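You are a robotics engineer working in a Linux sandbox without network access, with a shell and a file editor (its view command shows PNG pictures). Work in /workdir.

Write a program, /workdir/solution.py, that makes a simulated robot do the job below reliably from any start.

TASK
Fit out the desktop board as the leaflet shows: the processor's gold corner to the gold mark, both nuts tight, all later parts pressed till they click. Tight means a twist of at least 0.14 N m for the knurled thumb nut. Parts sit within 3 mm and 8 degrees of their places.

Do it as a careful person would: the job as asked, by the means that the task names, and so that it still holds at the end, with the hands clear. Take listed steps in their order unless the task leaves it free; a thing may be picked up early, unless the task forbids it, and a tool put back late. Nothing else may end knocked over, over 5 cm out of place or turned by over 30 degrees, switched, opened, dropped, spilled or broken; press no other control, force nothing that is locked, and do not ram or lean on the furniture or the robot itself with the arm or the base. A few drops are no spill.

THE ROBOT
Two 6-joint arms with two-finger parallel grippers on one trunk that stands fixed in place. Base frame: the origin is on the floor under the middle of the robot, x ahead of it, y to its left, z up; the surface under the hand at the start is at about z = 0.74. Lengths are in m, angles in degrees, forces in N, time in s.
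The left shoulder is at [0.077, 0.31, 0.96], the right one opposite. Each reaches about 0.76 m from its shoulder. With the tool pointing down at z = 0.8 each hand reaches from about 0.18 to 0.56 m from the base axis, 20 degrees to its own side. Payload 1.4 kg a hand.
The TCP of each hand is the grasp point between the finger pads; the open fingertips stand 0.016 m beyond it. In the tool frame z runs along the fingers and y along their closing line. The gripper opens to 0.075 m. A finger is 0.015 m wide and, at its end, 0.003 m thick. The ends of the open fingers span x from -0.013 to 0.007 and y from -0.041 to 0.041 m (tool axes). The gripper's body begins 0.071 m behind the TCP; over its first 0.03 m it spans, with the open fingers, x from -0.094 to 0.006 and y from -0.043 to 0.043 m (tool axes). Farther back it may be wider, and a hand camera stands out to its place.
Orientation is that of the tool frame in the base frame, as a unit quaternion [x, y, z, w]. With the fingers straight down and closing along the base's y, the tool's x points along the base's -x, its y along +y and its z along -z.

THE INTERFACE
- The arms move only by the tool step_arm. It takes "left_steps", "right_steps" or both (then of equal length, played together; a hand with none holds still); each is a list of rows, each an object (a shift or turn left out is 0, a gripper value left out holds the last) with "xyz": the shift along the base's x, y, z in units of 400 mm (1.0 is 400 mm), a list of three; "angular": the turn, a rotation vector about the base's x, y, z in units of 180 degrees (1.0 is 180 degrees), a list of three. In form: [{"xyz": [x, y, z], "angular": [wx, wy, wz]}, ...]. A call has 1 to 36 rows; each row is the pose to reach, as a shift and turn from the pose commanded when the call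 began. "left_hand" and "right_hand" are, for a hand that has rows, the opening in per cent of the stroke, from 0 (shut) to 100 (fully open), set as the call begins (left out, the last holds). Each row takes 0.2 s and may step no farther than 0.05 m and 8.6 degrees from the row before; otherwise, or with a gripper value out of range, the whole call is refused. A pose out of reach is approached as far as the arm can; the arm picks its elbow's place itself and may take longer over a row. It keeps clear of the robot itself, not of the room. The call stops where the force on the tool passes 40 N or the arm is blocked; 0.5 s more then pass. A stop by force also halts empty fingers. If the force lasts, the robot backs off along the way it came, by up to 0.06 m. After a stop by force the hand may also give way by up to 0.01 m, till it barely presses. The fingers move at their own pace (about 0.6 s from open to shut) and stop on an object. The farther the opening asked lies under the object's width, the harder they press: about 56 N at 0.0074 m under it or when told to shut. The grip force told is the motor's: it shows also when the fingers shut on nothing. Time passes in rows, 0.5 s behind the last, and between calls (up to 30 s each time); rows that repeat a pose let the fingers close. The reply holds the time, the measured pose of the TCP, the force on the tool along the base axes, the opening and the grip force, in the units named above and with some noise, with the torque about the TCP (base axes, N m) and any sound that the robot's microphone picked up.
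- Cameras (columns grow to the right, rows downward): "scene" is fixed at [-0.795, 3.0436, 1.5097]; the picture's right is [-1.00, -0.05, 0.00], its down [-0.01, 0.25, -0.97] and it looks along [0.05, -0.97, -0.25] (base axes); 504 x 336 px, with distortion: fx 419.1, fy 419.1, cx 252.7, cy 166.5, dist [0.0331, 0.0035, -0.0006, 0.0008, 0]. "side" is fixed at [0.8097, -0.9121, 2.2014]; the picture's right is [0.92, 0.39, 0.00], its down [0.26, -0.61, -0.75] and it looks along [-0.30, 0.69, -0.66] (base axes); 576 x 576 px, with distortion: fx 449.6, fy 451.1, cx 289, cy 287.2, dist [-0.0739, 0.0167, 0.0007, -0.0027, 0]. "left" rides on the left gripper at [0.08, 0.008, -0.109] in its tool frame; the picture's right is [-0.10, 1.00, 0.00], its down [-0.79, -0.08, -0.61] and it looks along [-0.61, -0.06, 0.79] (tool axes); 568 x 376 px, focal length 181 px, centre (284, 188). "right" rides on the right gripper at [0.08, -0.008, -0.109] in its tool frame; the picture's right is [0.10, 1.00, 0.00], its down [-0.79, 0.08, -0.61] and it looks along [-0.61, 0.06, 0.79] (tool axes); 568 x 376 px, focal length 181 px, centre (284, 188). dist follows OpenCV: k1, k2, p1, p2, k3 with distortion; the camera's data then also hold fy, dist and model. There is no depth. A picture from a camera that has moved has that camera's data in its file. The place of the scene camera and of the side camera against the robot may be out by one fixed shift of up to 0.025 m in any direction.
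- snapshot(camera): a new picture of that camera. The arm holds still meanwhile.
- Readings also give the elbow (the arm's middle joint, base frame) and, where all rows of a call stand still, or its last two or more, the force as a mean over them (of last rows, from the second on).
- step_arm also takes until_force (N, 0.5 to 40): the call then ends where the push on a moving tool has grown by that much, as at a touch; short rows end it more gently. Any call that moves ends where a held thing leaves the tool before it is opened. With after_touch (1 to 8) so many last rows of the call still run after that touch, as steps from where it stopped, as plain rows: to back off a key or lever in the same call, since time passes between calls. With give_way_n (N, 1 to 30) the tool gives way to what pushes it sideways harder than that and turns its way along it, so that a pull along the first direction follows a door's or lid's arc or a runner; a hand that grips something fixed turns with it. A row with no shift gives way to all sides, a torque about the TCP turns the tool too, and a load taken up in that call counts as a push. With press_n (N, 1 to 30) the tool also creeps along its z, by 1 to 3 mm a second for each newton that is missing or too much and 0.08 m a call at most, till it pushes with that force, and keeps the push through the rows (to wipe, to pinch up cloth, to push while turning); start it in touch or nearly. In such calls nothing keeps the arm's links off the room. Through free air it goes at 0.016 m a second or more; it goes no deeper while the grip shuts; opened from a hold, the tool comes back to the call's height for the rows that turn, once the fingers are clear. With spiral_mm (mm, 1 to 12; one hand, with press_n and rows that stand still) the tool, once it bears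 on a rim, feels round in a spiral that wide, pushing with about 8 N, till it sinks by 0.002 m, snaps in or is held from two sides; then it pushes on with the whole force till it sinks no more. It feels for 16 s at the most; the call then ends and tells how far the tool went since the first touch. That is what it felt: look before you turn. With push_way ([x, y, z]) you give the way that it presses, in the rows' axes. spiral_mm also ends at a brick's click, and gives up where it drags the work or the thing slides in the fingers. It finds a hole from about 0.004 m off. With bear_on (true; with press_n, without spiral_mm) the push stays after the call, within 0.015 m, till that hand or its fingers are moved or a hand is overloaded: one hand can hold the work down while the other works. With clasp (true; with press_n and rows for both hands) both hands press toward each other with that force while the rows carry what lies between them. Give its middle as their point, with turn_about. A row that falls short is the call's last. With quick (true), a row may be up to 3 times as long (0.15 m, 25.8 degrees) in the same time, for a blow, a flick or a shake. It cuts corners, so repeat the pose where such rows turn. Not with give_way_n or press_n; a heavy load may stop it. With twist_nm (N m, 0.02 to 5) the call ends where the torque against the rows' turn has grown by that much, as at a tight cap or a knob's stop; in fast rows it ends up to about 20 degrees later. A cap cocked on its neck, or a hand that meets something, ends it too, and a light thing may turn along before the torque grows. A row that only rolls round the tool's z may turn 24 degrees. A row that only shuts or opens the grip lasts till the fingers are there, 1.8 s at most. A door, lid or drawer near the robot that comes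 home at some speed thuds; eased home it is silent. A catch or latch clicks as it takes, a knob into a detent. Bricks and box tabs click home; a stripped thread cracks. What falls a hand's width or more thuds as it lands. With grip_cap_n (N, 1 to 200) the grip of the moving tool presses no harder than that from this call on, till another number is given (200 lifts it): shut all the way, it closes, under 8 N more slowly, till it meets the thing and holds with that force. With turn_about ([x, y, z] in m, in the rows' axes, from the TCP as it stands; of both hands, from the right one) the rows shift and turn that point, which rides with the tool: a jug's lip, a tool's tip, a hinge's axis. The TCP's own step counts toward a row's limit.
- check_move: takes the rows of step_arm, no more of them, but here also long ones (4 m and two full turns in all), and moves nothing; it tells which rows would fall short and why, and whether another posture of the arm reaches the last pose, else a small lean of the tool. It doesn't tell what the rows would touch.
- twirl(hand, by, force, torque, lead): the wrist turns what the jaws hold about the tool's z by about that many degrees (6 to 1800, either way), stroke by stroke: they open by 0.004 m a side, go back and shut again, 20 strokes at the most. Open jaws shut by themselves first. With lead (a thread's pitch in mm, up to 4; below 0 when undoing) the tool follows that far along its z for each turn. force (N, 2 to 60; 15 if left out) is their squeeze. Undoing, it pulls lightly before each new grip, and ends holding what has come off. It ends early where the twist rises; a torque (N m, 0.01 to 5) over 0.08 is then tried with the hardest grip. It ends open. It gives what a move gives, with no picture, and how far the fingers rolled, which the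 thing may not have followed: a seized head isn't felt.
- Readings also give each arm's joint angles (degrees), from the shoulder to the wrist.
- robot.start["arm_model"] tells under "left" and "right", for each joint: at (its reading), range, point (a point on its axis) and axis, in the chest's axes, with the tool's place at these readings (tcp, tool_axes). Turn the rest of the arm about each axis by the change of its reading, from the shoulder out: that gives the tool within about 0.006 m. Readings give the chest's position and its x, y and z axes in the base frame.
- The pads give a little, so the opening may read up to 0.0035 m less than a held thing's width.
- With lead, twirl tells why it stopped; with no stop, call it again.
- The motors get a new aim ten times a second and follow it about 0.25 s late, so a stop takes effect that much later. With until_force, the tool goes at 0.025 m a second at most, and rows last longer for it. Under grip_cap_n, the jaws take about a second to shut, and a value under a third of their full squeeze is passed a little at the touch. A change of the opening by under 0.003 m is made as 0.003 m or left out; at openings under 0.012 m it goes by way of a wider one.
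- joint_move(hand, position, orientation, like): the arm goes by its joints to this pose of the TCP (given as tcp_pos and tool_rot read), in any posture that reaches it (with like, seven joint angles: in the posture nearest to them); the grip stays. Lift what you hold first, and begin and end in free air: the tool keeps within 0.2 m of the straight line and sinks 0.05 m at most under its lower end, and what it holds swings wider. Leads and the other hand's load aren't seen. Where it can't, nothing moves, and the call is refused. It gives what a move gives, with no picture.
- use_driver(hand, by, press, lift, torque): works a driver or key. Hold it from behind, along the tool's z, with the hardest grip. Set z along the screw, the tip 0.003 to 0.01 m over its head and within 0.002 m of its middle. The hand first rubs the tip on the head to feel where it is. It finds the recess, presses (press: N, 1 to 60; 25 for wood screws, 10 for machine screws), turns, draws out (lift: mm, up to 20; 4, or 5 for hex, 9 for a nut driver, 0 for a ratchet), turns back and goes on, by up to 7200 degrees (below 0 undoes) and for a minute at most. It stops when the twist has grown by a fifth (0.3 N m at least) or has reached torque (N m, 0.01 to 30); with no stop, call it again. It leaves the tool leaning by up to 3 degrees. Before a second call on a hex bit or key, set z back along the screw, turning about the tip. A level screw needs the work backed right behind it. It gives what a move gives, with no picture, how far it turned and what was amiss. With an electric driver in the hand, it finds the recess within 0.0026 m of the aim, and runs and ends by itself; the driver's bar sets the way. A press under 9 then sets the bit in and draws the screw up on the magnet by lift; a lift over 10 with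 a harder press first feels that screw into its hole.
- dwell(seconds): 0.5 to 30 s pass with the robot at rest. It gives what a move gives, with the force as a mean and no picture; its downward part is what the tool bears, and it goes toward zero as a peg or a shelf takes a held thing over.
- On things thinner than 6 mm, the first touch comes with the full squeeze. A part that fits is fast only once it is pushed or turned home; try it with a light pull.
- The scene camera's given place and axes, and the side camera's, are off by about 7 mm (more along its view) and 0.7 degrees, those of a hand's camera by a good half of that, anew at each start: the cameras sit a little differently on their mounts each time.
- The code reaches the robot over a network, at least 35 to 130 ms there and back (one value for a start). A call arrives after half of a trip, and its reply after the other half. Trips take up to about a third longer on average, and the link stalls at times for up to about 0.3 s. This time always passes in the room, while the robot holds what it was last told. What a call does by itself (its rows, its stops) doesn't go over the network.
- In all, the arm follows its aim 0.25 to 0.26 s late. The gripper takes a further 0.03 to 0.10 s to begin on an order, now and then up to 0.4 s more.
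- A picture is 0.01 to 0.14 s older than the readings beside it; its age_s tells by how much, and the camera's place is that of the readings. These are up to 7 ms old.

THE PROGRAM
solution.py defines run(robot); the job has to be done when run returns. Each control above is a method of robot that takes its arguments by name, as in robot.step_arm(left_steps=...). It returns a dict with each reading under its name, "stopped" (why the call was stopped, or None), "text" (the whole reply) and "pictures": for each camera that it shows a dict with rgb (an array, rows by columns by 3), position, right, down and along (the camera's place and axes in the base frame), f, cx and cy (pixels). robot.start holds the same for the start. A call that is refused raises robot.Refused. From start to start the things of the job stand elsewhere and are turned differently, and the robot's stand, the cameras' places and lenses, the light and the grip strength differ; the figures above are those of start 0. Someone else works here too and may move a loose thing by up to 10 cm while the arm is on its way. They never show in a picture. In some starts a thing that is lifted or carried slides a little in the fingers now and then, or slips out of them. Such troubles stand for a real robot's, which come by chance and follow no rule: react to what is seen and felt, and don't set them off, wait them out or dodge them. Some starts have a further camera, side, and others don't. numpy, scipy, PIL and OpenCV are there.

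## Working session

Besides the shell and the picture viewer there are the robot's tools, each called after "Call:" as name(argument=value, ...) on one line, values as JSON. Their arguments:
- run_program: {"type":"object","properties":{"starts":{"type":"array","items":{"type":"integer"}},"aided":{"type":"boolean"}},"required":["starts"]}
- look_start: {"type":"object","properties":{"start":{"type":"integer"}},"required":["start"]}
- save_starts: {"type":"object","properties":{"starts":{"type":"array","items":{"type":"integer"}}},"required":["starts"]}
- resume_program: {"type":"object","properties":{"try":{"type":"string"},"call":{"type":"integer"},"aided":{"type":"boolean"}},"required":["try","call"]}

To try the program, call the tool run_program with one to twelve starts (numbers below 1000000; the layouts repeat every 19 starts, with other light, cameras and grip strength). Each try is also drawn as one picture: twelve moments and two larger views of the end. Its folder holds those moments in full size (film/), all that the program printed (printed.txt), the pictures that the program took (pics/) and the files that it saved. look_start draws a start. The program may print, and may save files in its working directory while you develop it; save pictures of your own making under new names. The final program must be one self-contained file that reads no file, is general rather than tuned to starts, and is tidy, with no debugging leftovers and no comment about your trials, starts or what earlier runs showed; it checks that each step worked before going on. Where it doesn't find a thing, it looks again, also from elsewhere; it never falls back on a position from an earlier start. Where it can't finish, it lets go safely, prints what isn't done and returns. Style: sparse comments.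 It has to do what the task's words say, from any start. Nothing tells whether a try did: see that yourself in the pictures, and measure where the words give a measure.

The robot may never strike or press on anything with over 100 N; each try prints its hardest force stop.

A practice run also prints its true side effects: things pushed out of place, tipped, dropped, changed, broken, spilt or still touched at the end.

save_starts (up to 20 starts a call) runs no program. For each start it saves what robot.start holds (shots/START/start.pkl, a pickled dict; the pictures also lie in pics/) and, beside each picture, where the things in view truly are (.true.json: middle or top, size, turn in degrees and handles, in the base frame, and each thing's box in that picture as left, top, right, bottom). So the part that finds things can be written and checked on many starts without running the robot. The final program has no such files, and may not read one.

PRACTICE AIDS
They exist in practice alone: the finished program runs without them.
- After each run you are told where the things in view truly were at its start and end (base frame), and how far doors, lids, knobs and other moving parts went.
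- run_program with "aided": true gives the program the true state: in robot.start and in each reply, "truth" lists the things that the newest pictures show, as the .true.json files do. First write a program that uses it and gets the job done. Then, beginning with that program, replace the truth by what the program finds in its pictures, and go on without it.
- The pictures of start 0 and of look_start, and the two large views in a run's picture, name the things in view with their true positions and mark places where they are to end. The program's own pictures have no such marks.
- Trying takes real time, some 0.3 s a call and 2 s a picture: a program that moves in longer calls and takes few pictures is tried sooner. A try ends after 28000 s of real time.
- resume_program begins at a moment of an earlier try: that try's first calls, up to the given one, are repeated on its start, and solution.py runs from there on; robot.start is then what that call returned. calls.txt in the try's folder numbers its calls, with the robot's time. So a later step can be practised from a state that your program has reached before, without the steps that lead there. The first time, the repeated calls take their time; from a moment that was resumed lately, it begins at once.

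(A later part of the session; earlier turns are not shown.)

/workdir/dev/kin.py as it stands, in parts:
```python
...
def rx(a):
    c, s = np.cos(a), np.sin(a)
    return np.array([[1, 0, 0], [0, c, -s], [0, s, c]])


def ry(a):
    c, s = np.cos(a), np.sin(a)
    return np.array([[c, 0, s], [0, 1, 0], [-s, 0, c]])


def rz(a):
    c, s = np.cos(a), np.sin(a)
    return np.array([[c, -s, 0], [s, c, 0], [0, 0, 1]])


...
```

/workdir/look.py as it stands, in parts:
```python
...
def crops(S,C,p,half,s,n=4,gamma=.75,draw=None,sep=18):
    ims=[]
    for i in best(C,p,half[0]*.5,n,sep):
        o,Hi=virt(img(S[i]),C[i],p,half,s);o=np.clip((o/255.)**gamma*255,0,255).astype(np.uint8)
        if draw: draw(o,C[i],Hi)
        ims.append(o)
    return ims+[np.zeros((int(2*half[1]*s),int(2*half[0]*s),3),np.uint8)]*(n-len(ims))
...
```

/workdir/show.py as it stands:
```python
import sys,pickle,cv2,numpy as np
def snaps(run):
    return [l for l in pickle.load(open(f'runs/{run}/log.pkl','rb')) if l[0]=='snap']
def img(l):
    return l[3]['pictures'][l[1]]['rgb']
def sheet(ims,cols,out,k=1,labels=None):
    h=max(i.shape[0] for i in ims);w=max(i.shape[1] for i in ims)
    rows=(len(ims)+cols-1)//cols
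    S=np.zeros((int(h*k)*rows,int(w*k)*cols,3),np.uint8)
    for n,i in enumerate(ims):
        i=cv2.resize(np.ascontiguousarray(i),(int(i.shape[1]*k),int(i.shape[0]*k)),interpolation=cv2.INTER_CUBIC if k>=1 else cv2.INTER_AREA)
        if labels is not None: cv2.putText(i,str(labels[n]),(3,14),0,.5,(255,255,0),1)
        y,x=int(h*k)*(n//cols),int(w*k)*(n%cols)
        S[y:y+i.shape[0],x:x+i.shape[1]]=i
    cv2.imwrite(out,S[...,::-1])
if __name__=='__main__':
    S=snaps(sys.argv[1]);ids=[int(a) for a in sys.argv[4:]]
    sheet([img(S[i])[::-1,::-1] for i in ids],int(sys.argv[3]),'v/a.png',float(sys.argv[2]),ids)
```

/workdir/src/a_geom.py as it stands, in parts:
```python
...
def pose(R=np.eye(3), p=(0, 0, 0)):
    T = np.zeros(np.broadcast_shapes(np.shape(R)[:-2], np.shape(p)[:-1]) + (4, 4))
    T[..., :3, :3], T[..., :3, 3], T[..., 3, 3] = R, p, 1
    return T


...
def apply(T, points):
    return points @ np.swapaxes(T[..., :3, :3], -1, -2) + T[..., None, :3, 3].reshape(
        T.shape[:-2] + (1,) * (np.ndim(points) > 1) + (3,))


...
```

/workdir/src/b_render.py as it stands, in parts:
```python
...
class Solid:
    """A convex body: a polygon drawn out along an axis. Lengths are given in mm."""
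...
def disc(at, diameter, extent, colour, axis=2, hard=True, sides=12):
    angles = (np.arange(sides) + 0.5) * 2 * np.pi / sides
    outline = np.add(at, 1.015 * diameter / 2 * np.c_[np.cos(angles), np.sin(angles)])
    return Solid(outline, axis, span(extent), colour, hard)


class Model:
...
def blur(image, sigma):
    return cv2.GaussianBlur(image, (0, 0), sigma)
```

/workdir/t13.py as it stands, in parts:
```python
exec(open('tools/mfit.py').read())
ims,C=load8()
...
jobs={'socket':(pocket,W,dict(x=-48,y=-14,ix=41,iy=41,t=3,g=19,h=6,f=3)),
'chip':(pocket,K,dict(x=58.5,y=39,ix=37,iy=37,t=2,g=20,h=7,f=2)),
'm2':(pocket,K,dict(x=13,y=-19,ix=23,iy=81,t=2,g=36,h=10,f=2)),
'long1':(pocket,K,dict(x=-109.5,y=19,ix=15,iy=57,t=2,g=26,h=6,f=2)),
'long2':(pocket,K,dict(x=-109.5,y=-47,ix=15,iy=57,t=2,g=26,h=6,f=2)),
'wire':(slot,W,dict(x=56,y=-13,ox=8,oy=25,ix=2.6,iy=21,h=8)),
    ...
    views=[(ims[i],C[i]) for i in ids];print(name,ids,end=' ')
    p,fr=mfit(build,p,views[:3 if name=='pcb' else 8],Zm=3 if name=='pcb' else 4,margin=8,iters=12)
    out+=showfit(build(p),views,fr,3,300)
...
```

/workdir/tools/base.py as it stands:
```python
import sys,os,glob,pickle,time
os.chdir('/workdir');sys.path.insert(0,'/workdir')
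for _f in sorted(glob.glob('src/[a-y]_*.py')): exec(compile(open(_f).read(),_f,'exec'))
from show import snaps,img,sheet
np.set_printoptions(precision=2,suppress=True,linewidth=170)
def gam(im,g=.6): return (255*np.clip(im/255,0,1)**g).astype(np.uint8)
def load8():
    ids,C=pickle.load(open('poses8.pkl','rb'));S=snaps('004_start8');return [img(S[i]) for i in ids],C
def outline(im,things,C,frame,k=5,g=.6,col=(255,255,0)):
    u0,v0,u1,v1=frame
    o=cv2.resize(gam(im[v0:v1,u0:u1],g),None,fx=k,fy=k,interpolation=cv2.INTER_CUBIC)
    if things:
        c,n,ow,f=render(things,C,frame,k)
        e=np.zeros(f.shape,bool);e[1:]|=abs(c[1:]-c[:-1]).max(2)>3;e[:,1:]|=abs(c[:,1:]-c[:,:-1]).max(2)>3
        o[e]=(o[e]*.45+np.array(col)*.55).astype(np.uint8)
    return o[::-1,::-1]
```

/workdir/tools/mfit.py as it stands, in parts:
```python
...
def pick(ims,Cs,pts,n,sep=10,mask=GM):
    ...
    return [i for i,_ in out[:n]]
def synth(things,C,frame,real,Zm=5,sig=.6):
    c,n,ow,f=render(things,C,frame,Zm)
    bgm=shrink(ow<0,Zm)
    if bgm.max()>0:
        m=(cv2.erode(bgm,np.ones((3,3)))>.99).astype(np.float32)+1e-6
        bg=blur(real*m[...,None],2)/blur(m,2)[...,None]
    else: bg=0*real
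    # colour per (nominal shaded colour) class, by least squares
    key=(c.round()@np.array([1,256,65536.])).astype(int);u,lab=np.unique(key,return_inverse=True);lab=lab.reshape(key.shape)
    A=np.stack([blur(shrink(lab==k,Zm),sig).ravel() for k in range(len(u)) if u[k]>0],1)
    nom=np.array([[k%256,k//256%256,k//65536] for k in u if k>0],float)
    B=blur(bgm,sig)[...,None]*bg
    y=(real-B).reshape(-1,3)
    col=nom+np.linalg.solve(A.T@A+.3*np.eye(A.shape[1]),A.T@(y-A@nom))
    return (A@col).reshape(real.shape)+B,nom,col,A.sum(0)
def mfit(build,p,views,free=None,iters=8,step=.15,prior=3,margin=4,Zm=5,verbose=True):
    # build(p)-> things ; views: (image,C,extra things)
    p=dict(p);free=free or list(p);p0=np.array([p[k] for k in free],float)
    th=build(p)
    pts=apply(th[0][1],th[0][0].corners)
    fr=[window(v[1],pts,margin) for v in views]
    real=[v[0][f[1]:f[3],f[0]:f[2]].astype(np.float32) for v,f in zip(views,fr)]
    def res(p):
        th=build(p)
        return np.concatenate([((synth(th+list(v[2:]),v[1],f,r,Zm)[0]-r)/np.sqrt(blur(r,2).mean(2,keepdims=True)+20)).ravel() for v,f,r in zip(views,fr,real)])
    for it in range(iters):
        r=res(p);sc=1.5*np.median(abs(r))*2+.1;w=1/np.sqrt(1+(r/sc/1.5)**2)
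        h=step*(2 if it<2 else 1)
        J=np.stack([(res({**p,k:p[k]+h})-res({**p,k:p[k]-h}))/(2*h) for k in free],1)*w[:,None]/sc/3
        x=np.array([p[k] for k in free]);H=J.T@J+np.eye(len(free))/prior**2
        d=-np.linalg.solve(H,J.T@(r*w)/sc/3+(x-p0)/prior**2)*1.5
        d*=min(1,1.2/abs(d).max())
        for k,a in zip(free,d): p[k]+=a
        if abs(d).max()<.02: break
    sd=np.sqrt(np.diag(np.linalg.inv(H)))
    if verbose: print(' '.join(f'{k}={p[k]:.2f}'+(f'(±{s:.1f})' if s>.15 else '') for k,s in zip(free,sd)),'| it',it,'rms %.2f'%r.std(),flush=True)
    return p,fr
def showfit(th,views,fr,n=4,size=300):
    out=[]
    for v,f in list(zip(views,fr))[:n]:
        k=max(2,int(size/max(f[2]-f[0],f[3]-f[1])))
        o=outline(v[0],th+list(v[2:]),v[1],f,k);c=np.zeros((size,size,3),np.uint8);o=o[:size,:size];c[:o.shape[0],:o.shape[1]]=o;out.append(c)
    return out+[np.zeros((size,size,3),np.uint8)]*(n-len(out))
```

View /workdir/v/a.png

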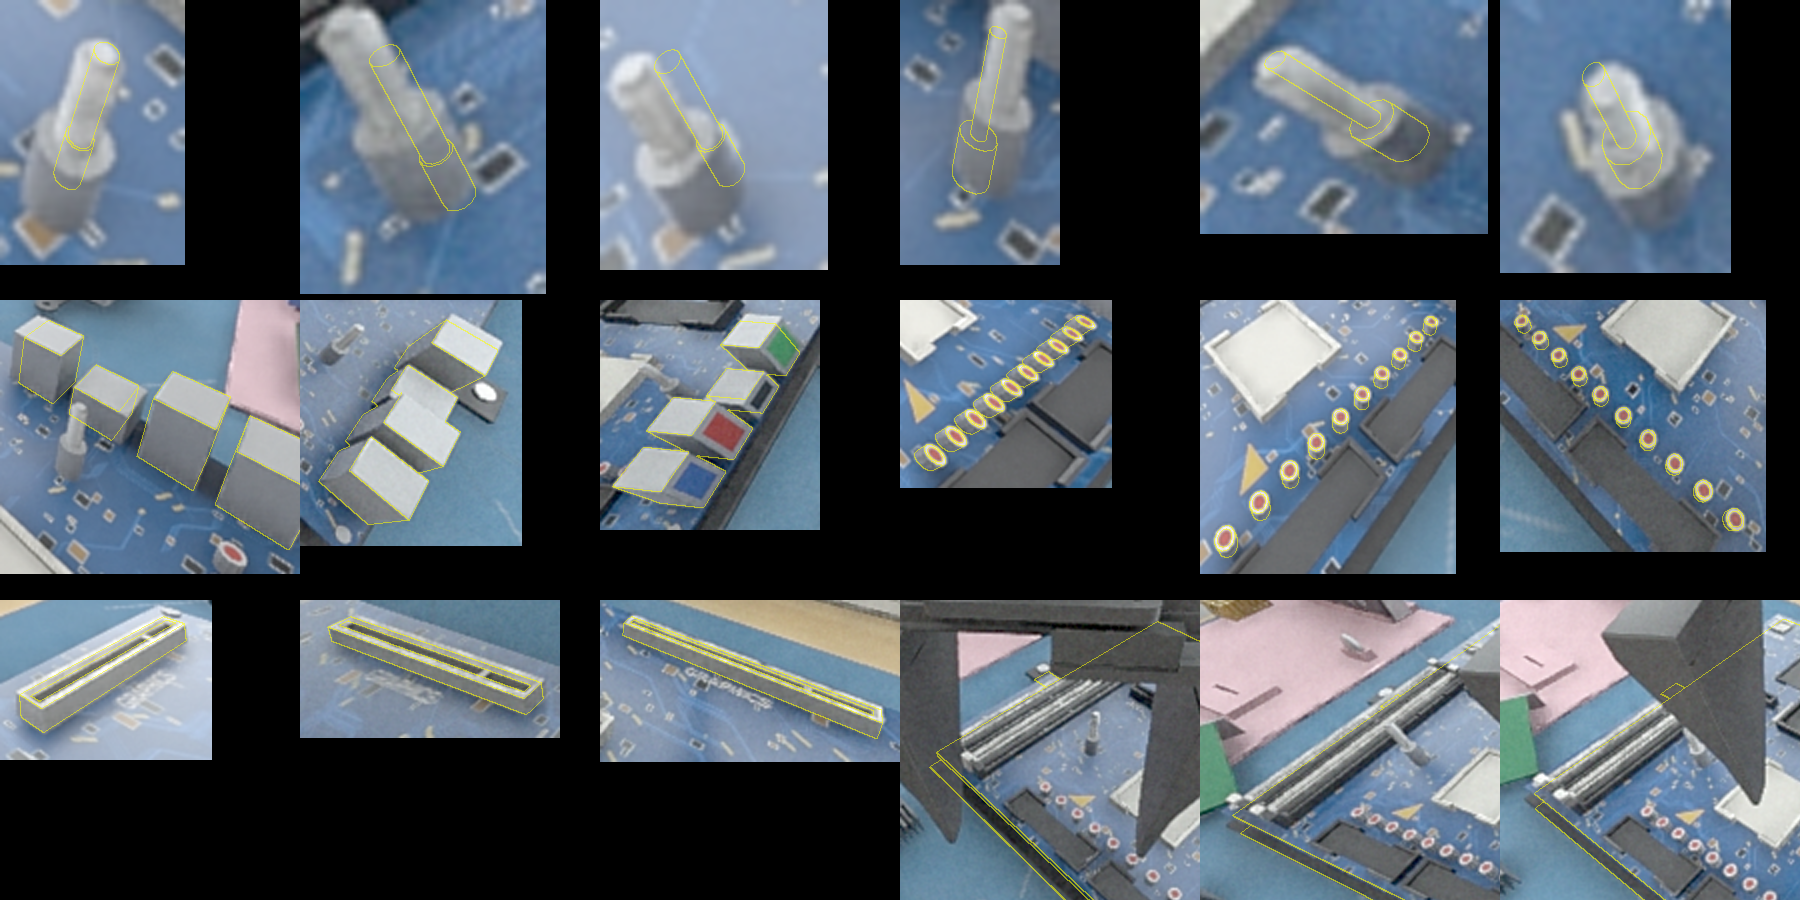

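```bash
cd /workdir; python3 - <<'E'
s=open('tools/mfit.py').read()
s=s.replace("def synth(things,C,frame,real,Zm=5,sig=.6):","BG={}\ndef synth(things,C,frame,real,Zm=5,sig=.6,fresh=True):")
s=s.replace("""    if bgm.max()>0:
        m=(cv2.erode(bgm,np.ones((3,3)))>.99).astype(np.float32)+1e-6
        bg=blur(real*m[...,None],2)/blur(m,2)[...,None]
    else: bg=0*real
""","""    if fresh:
        m=(cv2.erode(bgm,np.ones((5,5)))>.99).astype(np.float32)+1e-6
        BG[id(real)]=blur(real*m[...,None],3)/blur(m,3)[...,None]
    bg=BG[id(real)]
""")
s=s.replace("def res(p):","def res(p,fresh=False):").replace("v[1],f,r,Zm)[0]","v[1],f,r,Zm,fresh=fresh)[0]").replace("r=res(p);","r=res(p,True);")
open('tools/mfit.py','w').write(s)
s=open('t13.py').read()
s=s.replace("out=[]\n","""jobs['stud1'][2].update(D=10,h=13,H=31,d=6);jobs['stud2'][2].update(D=10,h=13,H=31,d=6)
for k in('wire','net','start','sec','pcie'): jobs[k][2].update(h=6,ox=7.2,ix=2.4)
jobs['wire'][2].update(x=57.5,y=-13.5);jobs['net'][2].update(x=53.5);jobs['start'][2].update(x=61.7);jobs['buzz'][2].update(x=103.8,h=4.2)
out=[]
""").replace("margin=8,iters=12","margin=6,iters=8").replace("3,300","2,300")
open('t13.py','w').write(s)
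E
time python3 t13.py stud1 stud2 socket chip m2 long1 long2 wire net start sec pcie buzz cell dimm
```

```text
stud1 [47, 22, 51, 12, 37, 48, 23, 31] x=-47.98 y=43.76 D=9.24 h=13.86 d=4.98 H=31.01 | it 7 rms 1.55
stud2 [52, 12, 17, 23, 47, 6, 24, 16] x=-48.09 y=-72.06 D=9.21 h=13.69 d=4.87 H=33.08(±0.2) | it 7 rms 1.50
socket [47, 12, 17, 51, 6, 31, 5, 15] x=-48.23 y=-14.28 ix=40.33 iy=40.17 t=3.01 g=20.00 h=5.69 f=3.07 | it 5 rms 1.30
chip [46, 21, 11, 52, 43, 36, 47, 28] x=61.67 y=38.57 ix=36.54 iy=36.57 t=1.90 g=20.36 h=4.00 f=1.45 | it 7 rms 1.35
m2 [46, 22, 52, 12, 6, 42, 30] x=13.64 y=-19.49 ix=22.68 iy=79.94 t=1.92 g=34.41 h=9.06 f=1.90 | it 6 rms 1.79
long1 [48, 23, 50, 13, 5, 41, 16, 24] x=-108.47 y=18.74 ix=14.64 iy=54.87(±0.2) t=3.05 g=26.34(±0.3) h=4.64 f=0.44(±0.2) | it 7 rms 1.82
long2 [23, 51, 13, 16, 48, 5, 38, 30] x=-109.41 y=-46.81 ix=15.14 iy=51.43(±0.2) t=5.56 g=24.52(±0.2) h=5.87 f=1.51(±0.2) | it 7 rms 1.80
wire [53, 21, 11, 18, 46, 36, 52, 22] x=57.06 y=-13.41 ox=7.52 oy=27.86 ix=2.48 iy=22.43(±0.2) h=6.48 | it 7 rms 1.79
net [18, 53, 11, 22, 46, 4, 24, 17] x=53.34 y=-69.31 ox=7.41 oy=31.60 ix=3.18 iy=27.15(±0.2) h=6.33 | it 7 rms 1.62
start [46, 52, 43, 33, 11, 6, 42, 28] x=61.60 y=98.58 ox=7.70 oy=19.58 ix=3.70 iy=14.78(±0.2) h=6.35 | it 7 rms 1.76
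sec [44, 20, 52, 46, 43, 27, 22, 5] x=103.47 y=66.45 ox=7.43 oy=19.90 ix=3.08 iy=15.49(±0.2) h=6.27 | it 7 rms 1.85
pcie [45, 10, 21, 53, 18, 46] x=106.02 y=-48.44 ox=7.56 oy=91.05 ix=2.12 iy=86.30(±0.2) h=7.25 | it 7 rms 1.51
buzz [20, 52, 46, 43, 33, 21, 28, 39] x=103.73 y=102.48 ox=17.08 oy=16.90 ix=12.87(±0.2) iy=12.79(±0.2) h=4.34 | it 7 rms 1.84
cell [46, 21, 43, 52, 36, 47, 50, 28] x=17.65 y=50.70 ox=8.18 oy=24.39 ix=4.13 iy=20.50 h=8.58 | it 4 rms 1.77
dimm [17, 41, 31] x=-42.19 y=106.79 d=9.98 L=137.77 w=8.21 h=6.01 l=132.83(±0.3) k=9.13(±0.2) i=1.48 e=5.11 H=10.48 | it 7 rms 1.77
real	1m2.298s
user	1m6.870s
sys	0m1.055s
```

```bash
cd /workdir
cat > t14.py <<'E'
from look import *
S,C=load8()
P=dict(cpu=(.3156,-.2644,.753,.03),frame=(.331,-.3906,.753,.05),drive=(.3956,-.2744,.751,.05),dsink=(.406,-.383,.755,.05),cooler=(.523,-.293,.752,.075),fan=(.609,-.297,.744,.045),nut=(.672,-.256,.748,.022),
long=(.3267,.052,.743,.036),buzz=(.307,-.034,.742,.016),yellow=(.345,-.186,.743,.02),net=(.404,.136,.745,.05),wire=(.431,.375,.741,.028),purple=(.723,.286,.74,.02),square=(.564,.342,.749,.03),cell=(.542,.161,.752,.02),mem=(.398,.281,.76,.08),video=(.605,.24,.775,.09))
out=[]
for n in sys.argv[1:]:
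    p=P[n];out+=crops(S,C,p[:3],(p[3],p[3]*.75),170/p[3],5,.55,sep=22)
sheet(out,5,'v/a.png')
E
python3 t14.py cpu frame drive dsink cooler fan nut
```

```text
(no output)
```

View /workdir/v/a.png

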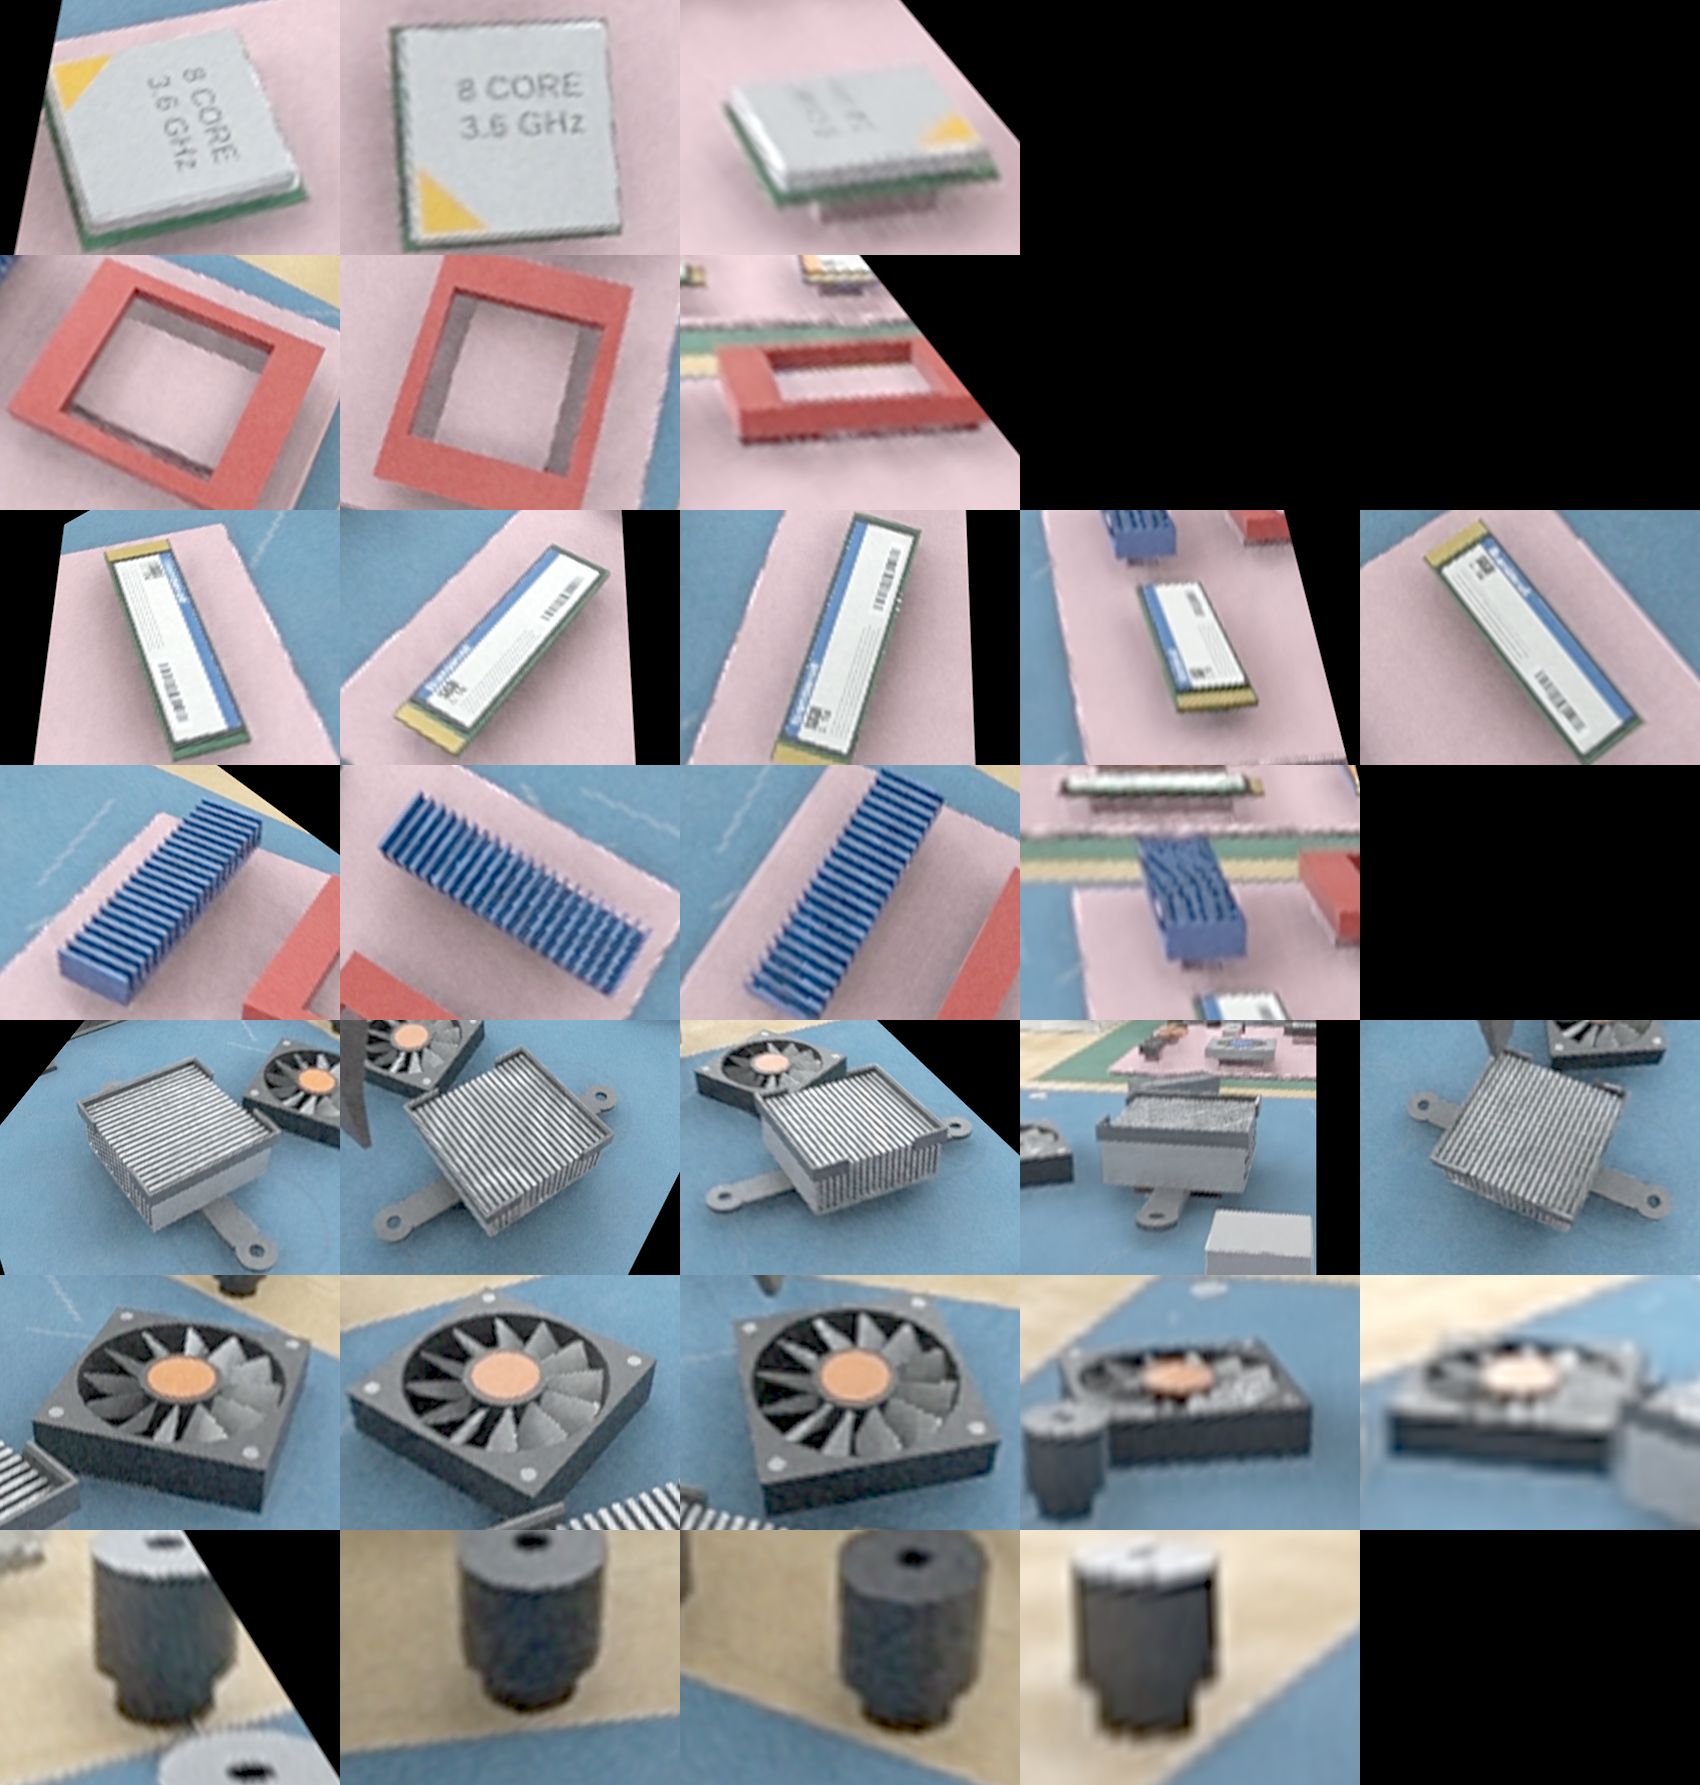

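```bash
cd /workdir; sed -i 's/170\/p\[3\]/150\/p[3]/' t14.py; python3 t14.py long buzz yellow net wire purple square cell mem
```

```text
(no output)
```

View /workdir/v/a.png

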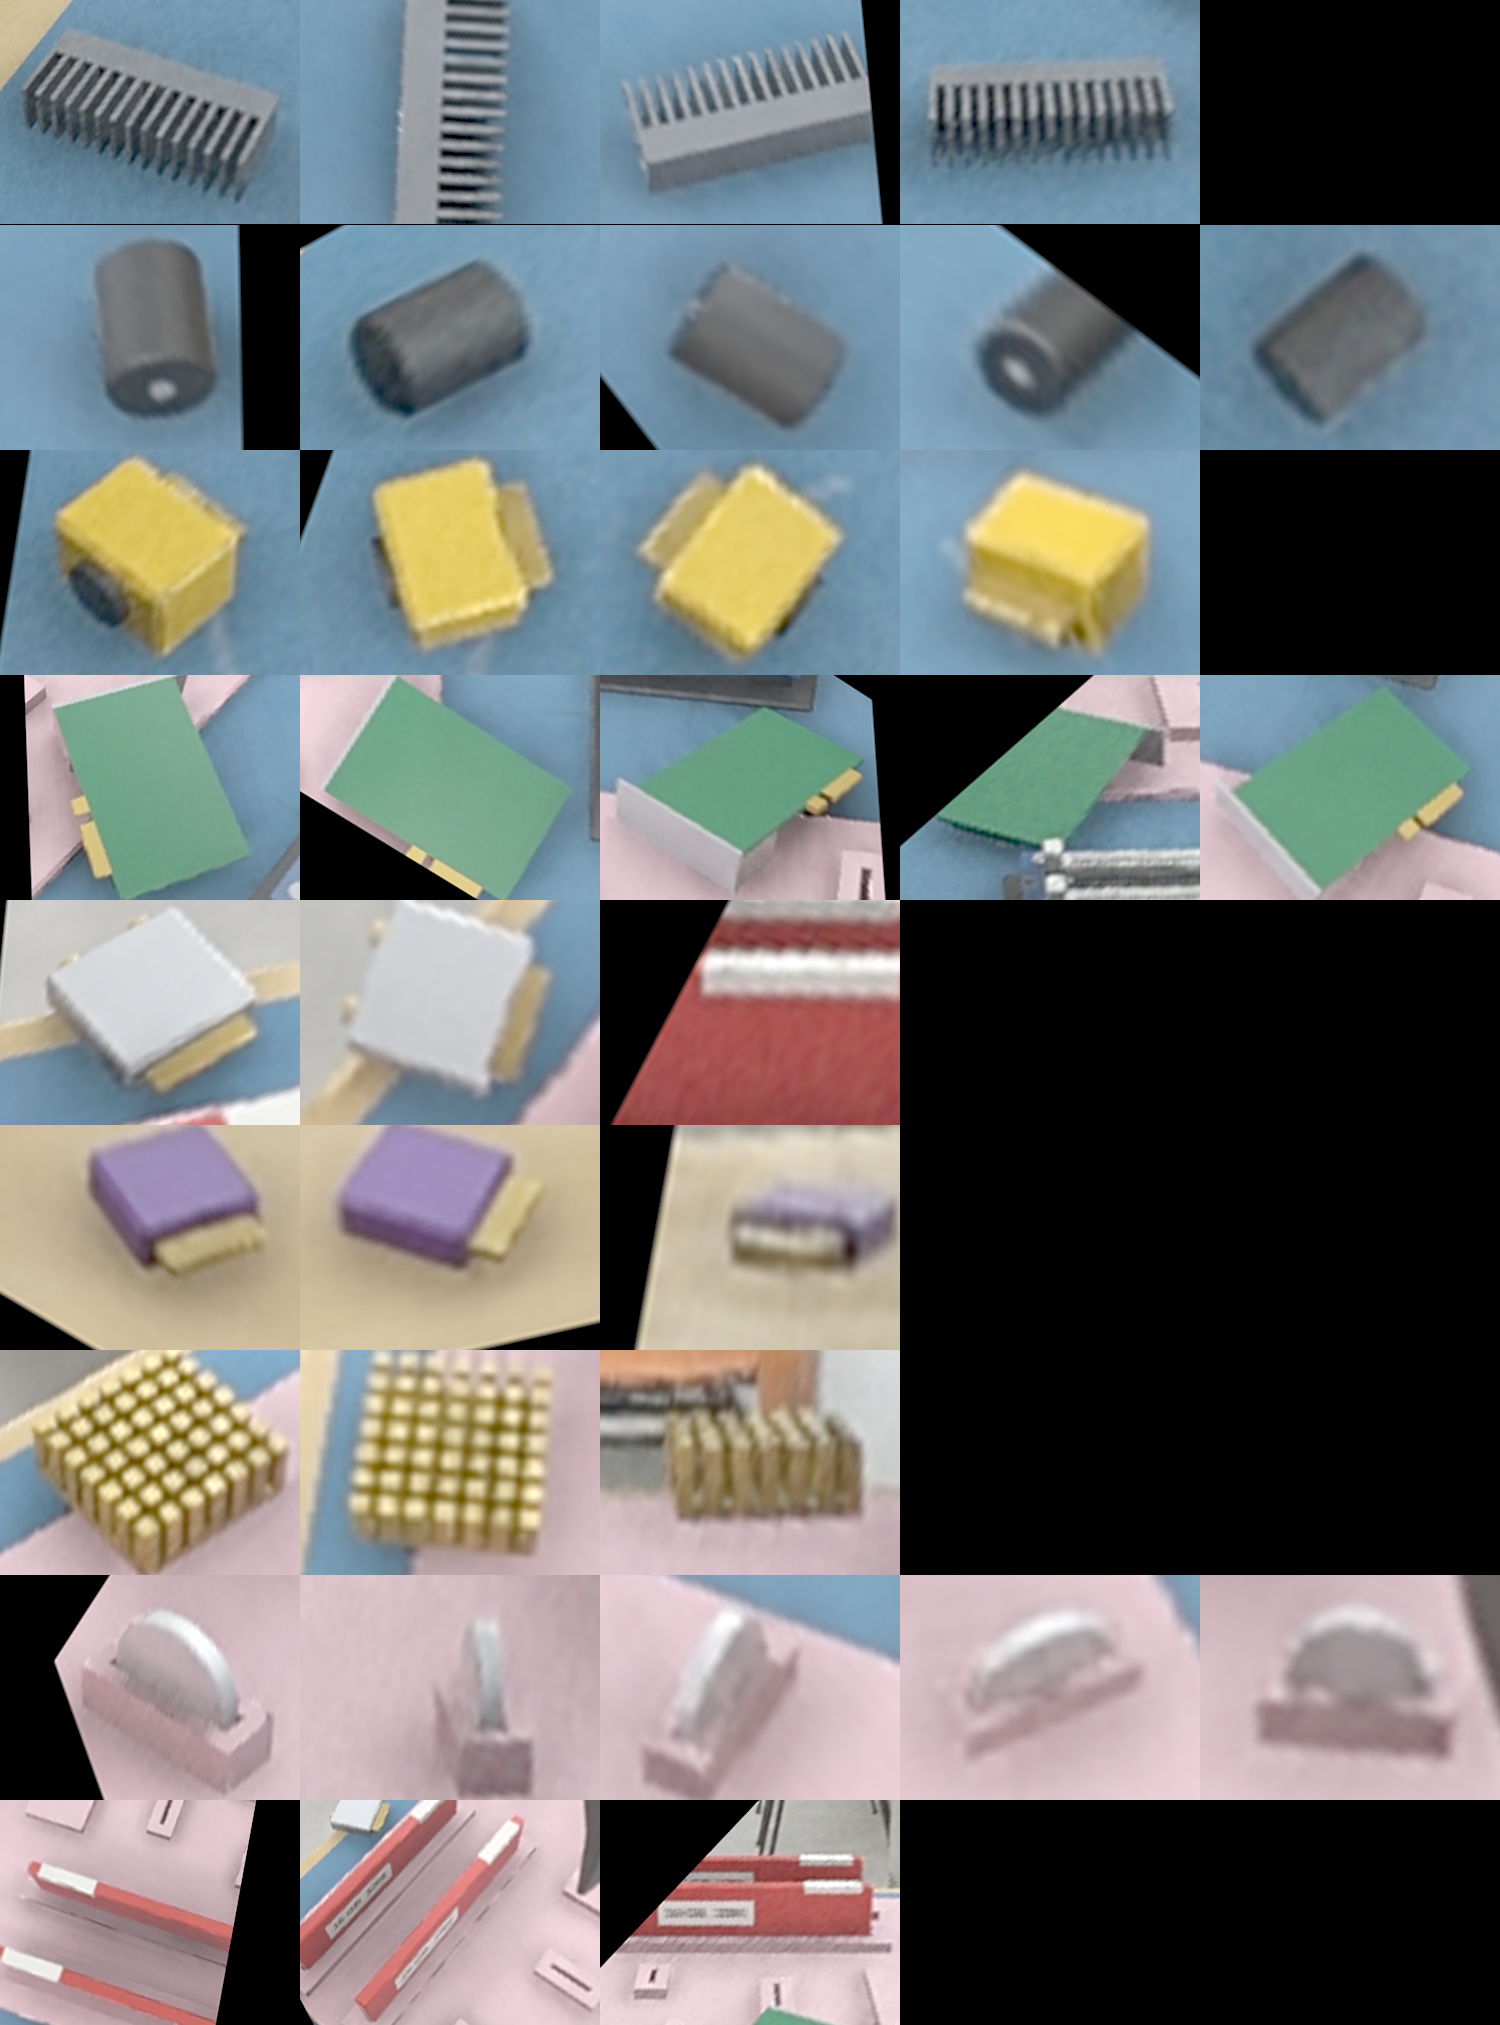

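```bash
cd /workdir; cat > t15.py <<'E'
exec(open('tools/mfit.py').read())
ims,C=load8()
GR=(40,90,55);SI=(150,153,155);GO=(190,150,60);RED=(170,50,45);K=(48,48,50);GY=(90,92,100)
def cpu(p): return [box(p['a'],p['a'],(0,p['s']),GR),box(p['b'],p['b'],(0,p['h']),SI),Solid([(-p['c'],p['c']),(-p['c']+p['d'],p['c']),(-p['c'],p['c']-p['d'])],2,(0,p['h']+.03),GO)]
def frame(p): return [box((s*p['ix']/2,s*p['a']/2),p['b'],(0,p['h']),RED) for s in(1,-1)]+[box(p['ix'],(s*p['iy']/2,s*p['b']/2),(0,p['h']),RED) for s in(1,-1)]
def drive(p): return [box(22,80,(0,p['s']),GR),box(p['gw'],(p['g'],40),(0,p['s']+.05),GO),box(p['w'],(p['l0'],p['l1']),(0,p['h']),(190,190,190)),box((p['b'],p['w']/2),(p['l0'],p['l1']),(0,p['h']+.03),(40,80,150))]
def dsink(p): return [box(22,80,(0,11),(30,55,110))]
def cooler(p):
    s=[box(p['ew'],116,(p['e0'],p['e1']),GY),box(p['f'],p['fy'],(p['f0'],p['f1']),SI),box(p['b'],p['b'],(0,p['f0']),(120,70,40))]
    for a in(1,-1):
        s+=[disc((0,a*p['L']),p['D'],(p['e0'],p['e1']),GY),disc((0,a*p['L']),p['d'],(p['e0'],p['e1']+.03),(30,60,90)),box(p['o'],(a*p['i']/2,a*p['o']/2),(p['r0'],p['r1']),np.add(GY,-9))]
        s+=[box((b*p['i']/2,b*p['o']/2),(a*p['g']/2,a*p['o']/2),(p['r0'],p['r1']),np.add(GY,-9)) for b in(1,-1)]
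    return s
def fan(p): return [box(p['a'],p['a'],(0,p['h']),K),disc((0,0),p['D'],(0,p['h']+.02),(30,30,30),sides=20),disc((0,0),p['d'],(0,p['H']),(200,110,50),sides=16)]+[disc((a*p['s'],b*p['s']),p['r'],(0,p['h']+.3),SI) for a in(1,-1) for b in(1,-1)]
def nut(p): return [disc((0,0),p['d'],(0,p['n']),K),disc((0,0),p['D'],(p['n'],p['h']),np.add(K,3),sides=16),disc((0,0),p['o'],(0,p['h']+.03),(10,10,10))]
def long_(p): return [box(14,56,(0,p['b']),GY)]+[box(14,p['t'],(0,24),GY,(0,(k/13-.5)*(56-p['t']))) for k in range(14)]
def buzz(p): return [disc((0,0),p['D'],(0,p['h']),K,sides=16),disc((0,0),p['d'],(0,p['h']+.1),SI)]
def mod(p,col): return [box(p['a'],p['b'],(p['t'],p['h']),col),box(p['tw'],p['tl'],(0,p['t']),GO)]
def yellow(p): return mod(p,(210,170,30))+[disc((0,0),p['d'],(p['t'],p['H']),K)]
def purple(p): return mod(p,(110,70,150))
def wire(p): return mod(p,SI)+[disc((0,a*p['s']),p['d'],(p['t'],p['H']),GO) for a in(1,-1)]
def square(p): return [box(36,36,(0,p['b']),np.multiply(GO,.4))]+[box(p['t'],p['t'],(0,15),GO,((i/6-.5)*(36-p['t']),(j/6-.5)*(36-p['t']))) for i in range(7) for j in range(7)]
def cell(p): return [disc((0,10),p['D'],p['t'],SI,axis=0,sides=20),box(p['a'],p['b'],(-1,p['h']),(200,160,170)),box(60,60,(-3,p['f']),(201,160,170))]
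def mem(p): return [box(p['L'],p['w'],(p['t'],p['h']),RED),box((p['b0'],p['b1']),p['w']+p['e'],(p['b2'],p['h']+p['e']/2),(200,200,200)),box((p['l0'],p['l1']),p['w']+.1,(p['l2'],p['l3']),(200,200,201)),box(p['a'],p['b'],(-1,p['f']),(200,160,170))]
def net(p): return [box(1.6,(p['y0'],p['y1']),(p['t'],p['h']),(50,120,70)),box(1.6,(-13,p['k']-1),(0,p['t']),GO),box(1.6,(p['k']+1,13),(0,p['t']),GO),box((p['b0'],p['b1']),(p['y0']-p['bt'],p['y0']),(p['b2'],p['b3']),SI)]
U=np.eye(3);L1=ry(90*DEG);L2=ry(-90*DEG)
jobs=dict(cpu=(cpu,U,(315.6,-264.4,749.3,4),dict(a=40,s=2,b=36,h=7,c=17,d=12)),frame=(frame,U,(331,-390.6,749.3,4),dict(a=74,b=58,ix=47,iy=47,h=8)),
drive=(drive,U,(395.6,-274.4,749.3,4),dict(s=2,gw=21,g=35,w=20,l0=-37,l1=33,h=4,b=5)),dsink=(dsink,U,(404,-383,749.3,4),{}),
cooler=(cooler,U,(519,-293,736.3,-3),dict(ew=13,e0=4,e1=6,f=58,fy=58,f0=8,f1=30,b=36,L=58,D=16,d=6,o=62,i=58.6,r0=28,r1=34,g=26)),
fan=(fan,U,(607,-297,736.3,27),dict(a=58,h=14,D=53,d=17,H=15,s=24,r=4)),nut=(nut,U,(672,-256,736.3,0),dict(d=14,n=6,D=20,h=24,o=5)),
long=(long_,L2,(326.7,64,743.3,88),dict(b=9,t=1.4)),buzz=(buzz,L1,(311,-39,742.3,140),dict(D=12,h=15,d=3)),
yellow=(yellow,L1,(351,-194,743.3,147),dict(a=14,b=20,t=5,h=18,tw=1.6,tl=14,d=9,H=19.5)),
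purple=(purple,L1,(713,275,740.3,48),dict(a=8,b=18,t=5,h=24,tw=1.6,tl=14)),
wire=(wire,L1,(425,358,740.8,70),dict(a=9,b=30,t=5,h=30,tw=1.6,tl=22,s=8,d=3,H=32)),
square=(square,U,(561,341,741.3,-1.5),dict(b=4,t=3)),cell=(cell,U,(542,161,742.3,-1.5),dict(D=20,t=3.2,a=8,b=25,h=7,f=-1)),
mem=(mem,U,(393,281,742.3,-1.5),dict(L=133,w=7,t=4,h=34,b0=38,b1=62,b2=29,e=.6,l0=-30,l1=20,l2=14,l3=26,a=150,b=21,f=4)),
net=(net,L2,(375,137,753,150),dict(y0=-30,y1=38,t=5,h=52,k=-6,b0=-15,b1=1,bt=1,b2=7,b3=54)))
out=[];R={}
for name in sys.argv[1:]:
    fn,R0,(x,y,z,w),p=jobs[name];p=dict(p,x=x,y=y,z=z,yaw=w);
    if name=='net': p.update(ta=0,tb=0)
    build=lambda p:[(Model(fn(p)),pose(rz(p['yaw']*DEG)@rx(p.get('ta',0)*DEG)@ry(p.get('tb',0)*DEG)@R0,np.array([p['x'],p['y'],p['z']])*MM))]
    th=build(p)[0];ids=pick(ims,C,apply(th[1],th[0].corners),7)
    views=[(ims[i],C[i]) for i in ids];print(name,end=' ')
    p,fr=mfit(build,p,views,[k for k in p if k in('x','y','yaw','ta','tb')]+['z']*(name=='net'),Zm=3,margin=9,step=.6,prior=8,iters=12,verbose=False)
    p,fr=mfit(build,p,views,[k for k in p if k!='z' or name=='net'],Zm=4,margin=6,prior=1.5)
    out+=showfit(build(p),views,fr,3,280)
sheet(out,6,'v/a.png')
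E
time python3 t15.py cpu frame drive dsink cooler fan nut long buzz yellow purple wire
```

```text
cpu a=39.45 s=3.12 b=36.82 h=6.59 c=16.98 d=11.77 x=315.01 y=-264.01 yaw=4.14 | it 7 rms 1.07
frame a=74.00 b=58.05 ix=46.72 iy=46.97 h=7.86 x=331.16 y=-390.06 yaw=4.22 | it 7 rms 1.20
drive s=2.03 gw=20.52 g=35.02 w=18.34 l0=-36.43 l1=32.20 h=3.48 b=5.42 x=395.59 y=-273.92 yaw=4.16 | it 6 rms 1.34
dsink x=405.80 y=-383.44 yaw=4.68 | it 4 rms 2.40
cooler ew=12.70 e0=3.62 e1=7.56 f=57.57 fy=58.25(±0.2) f0=7.64 f1=29.86 b=38.09(±0.4) L=57.91 D=16.05 d=5.48(±0.2) o=61.81 i=58.10 r0=27.21 r1=33.50 g=29.98(±0.2) x=525.53 y=-293.18 yaw=-3.52 | it 7 rms 2.42
fan a=58.12 h=14.66 D=54.91(±0.2) d=18.35 H=15.17 s=24.54 r=3.41(±0.2) x=612.68 y=-297.49 yaw=25.88 | it 7 rms 2.67
nut d=13.12 n=6.77 D=18.74 h=23.58 o=4.61(±0.2) x=680.01 y=-260.54 yaw=-6.71(±0.5) | it 7 rms 1.20
long b=9.67 t=0.77 x=327.27 y=64.20 yaw=87.72 | it 7 rms 1.56
buzz D=14.58 h=10.52 d=4.39(±0.3) x=310.89 y=-37.06 yaw=145.50(±0.2) | it 7 rms 1.47
yellow a=12.51 b=16.11 t=3.28 h=19.48 tw=9.67(±0.2) tl=14.33(±0.2) d=12.84 H=20.67 x=353.15 y=-190.69 yaw=146.43(±0.2) | it 7 rms 1.33
purple a=12.13(±0.2) b=18.30 t=7.00(±0.2) h=26.08(±0.2) tw=1.31(±0.3) tl=15.47(±0.4) x=718.16 y=272.62(±0.2) yaw=51.71(±0.4) | it 7 rms 2.03
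wire a=10.44(±0.3) b=27.78(±0.2) t=7.96 h=31.63(±0.2) tw=10.47(±0.2) tl=21.44(±0.2) s=8.07(±1.5) d=3.04(±1.5) H=32.05(±1.5) x=427.32 y=358.58 yaw=72.94(±0.2) | it 7 rms 2.34
real	1m27.825s
user	1m33.007s
sys	0m1.495s
```

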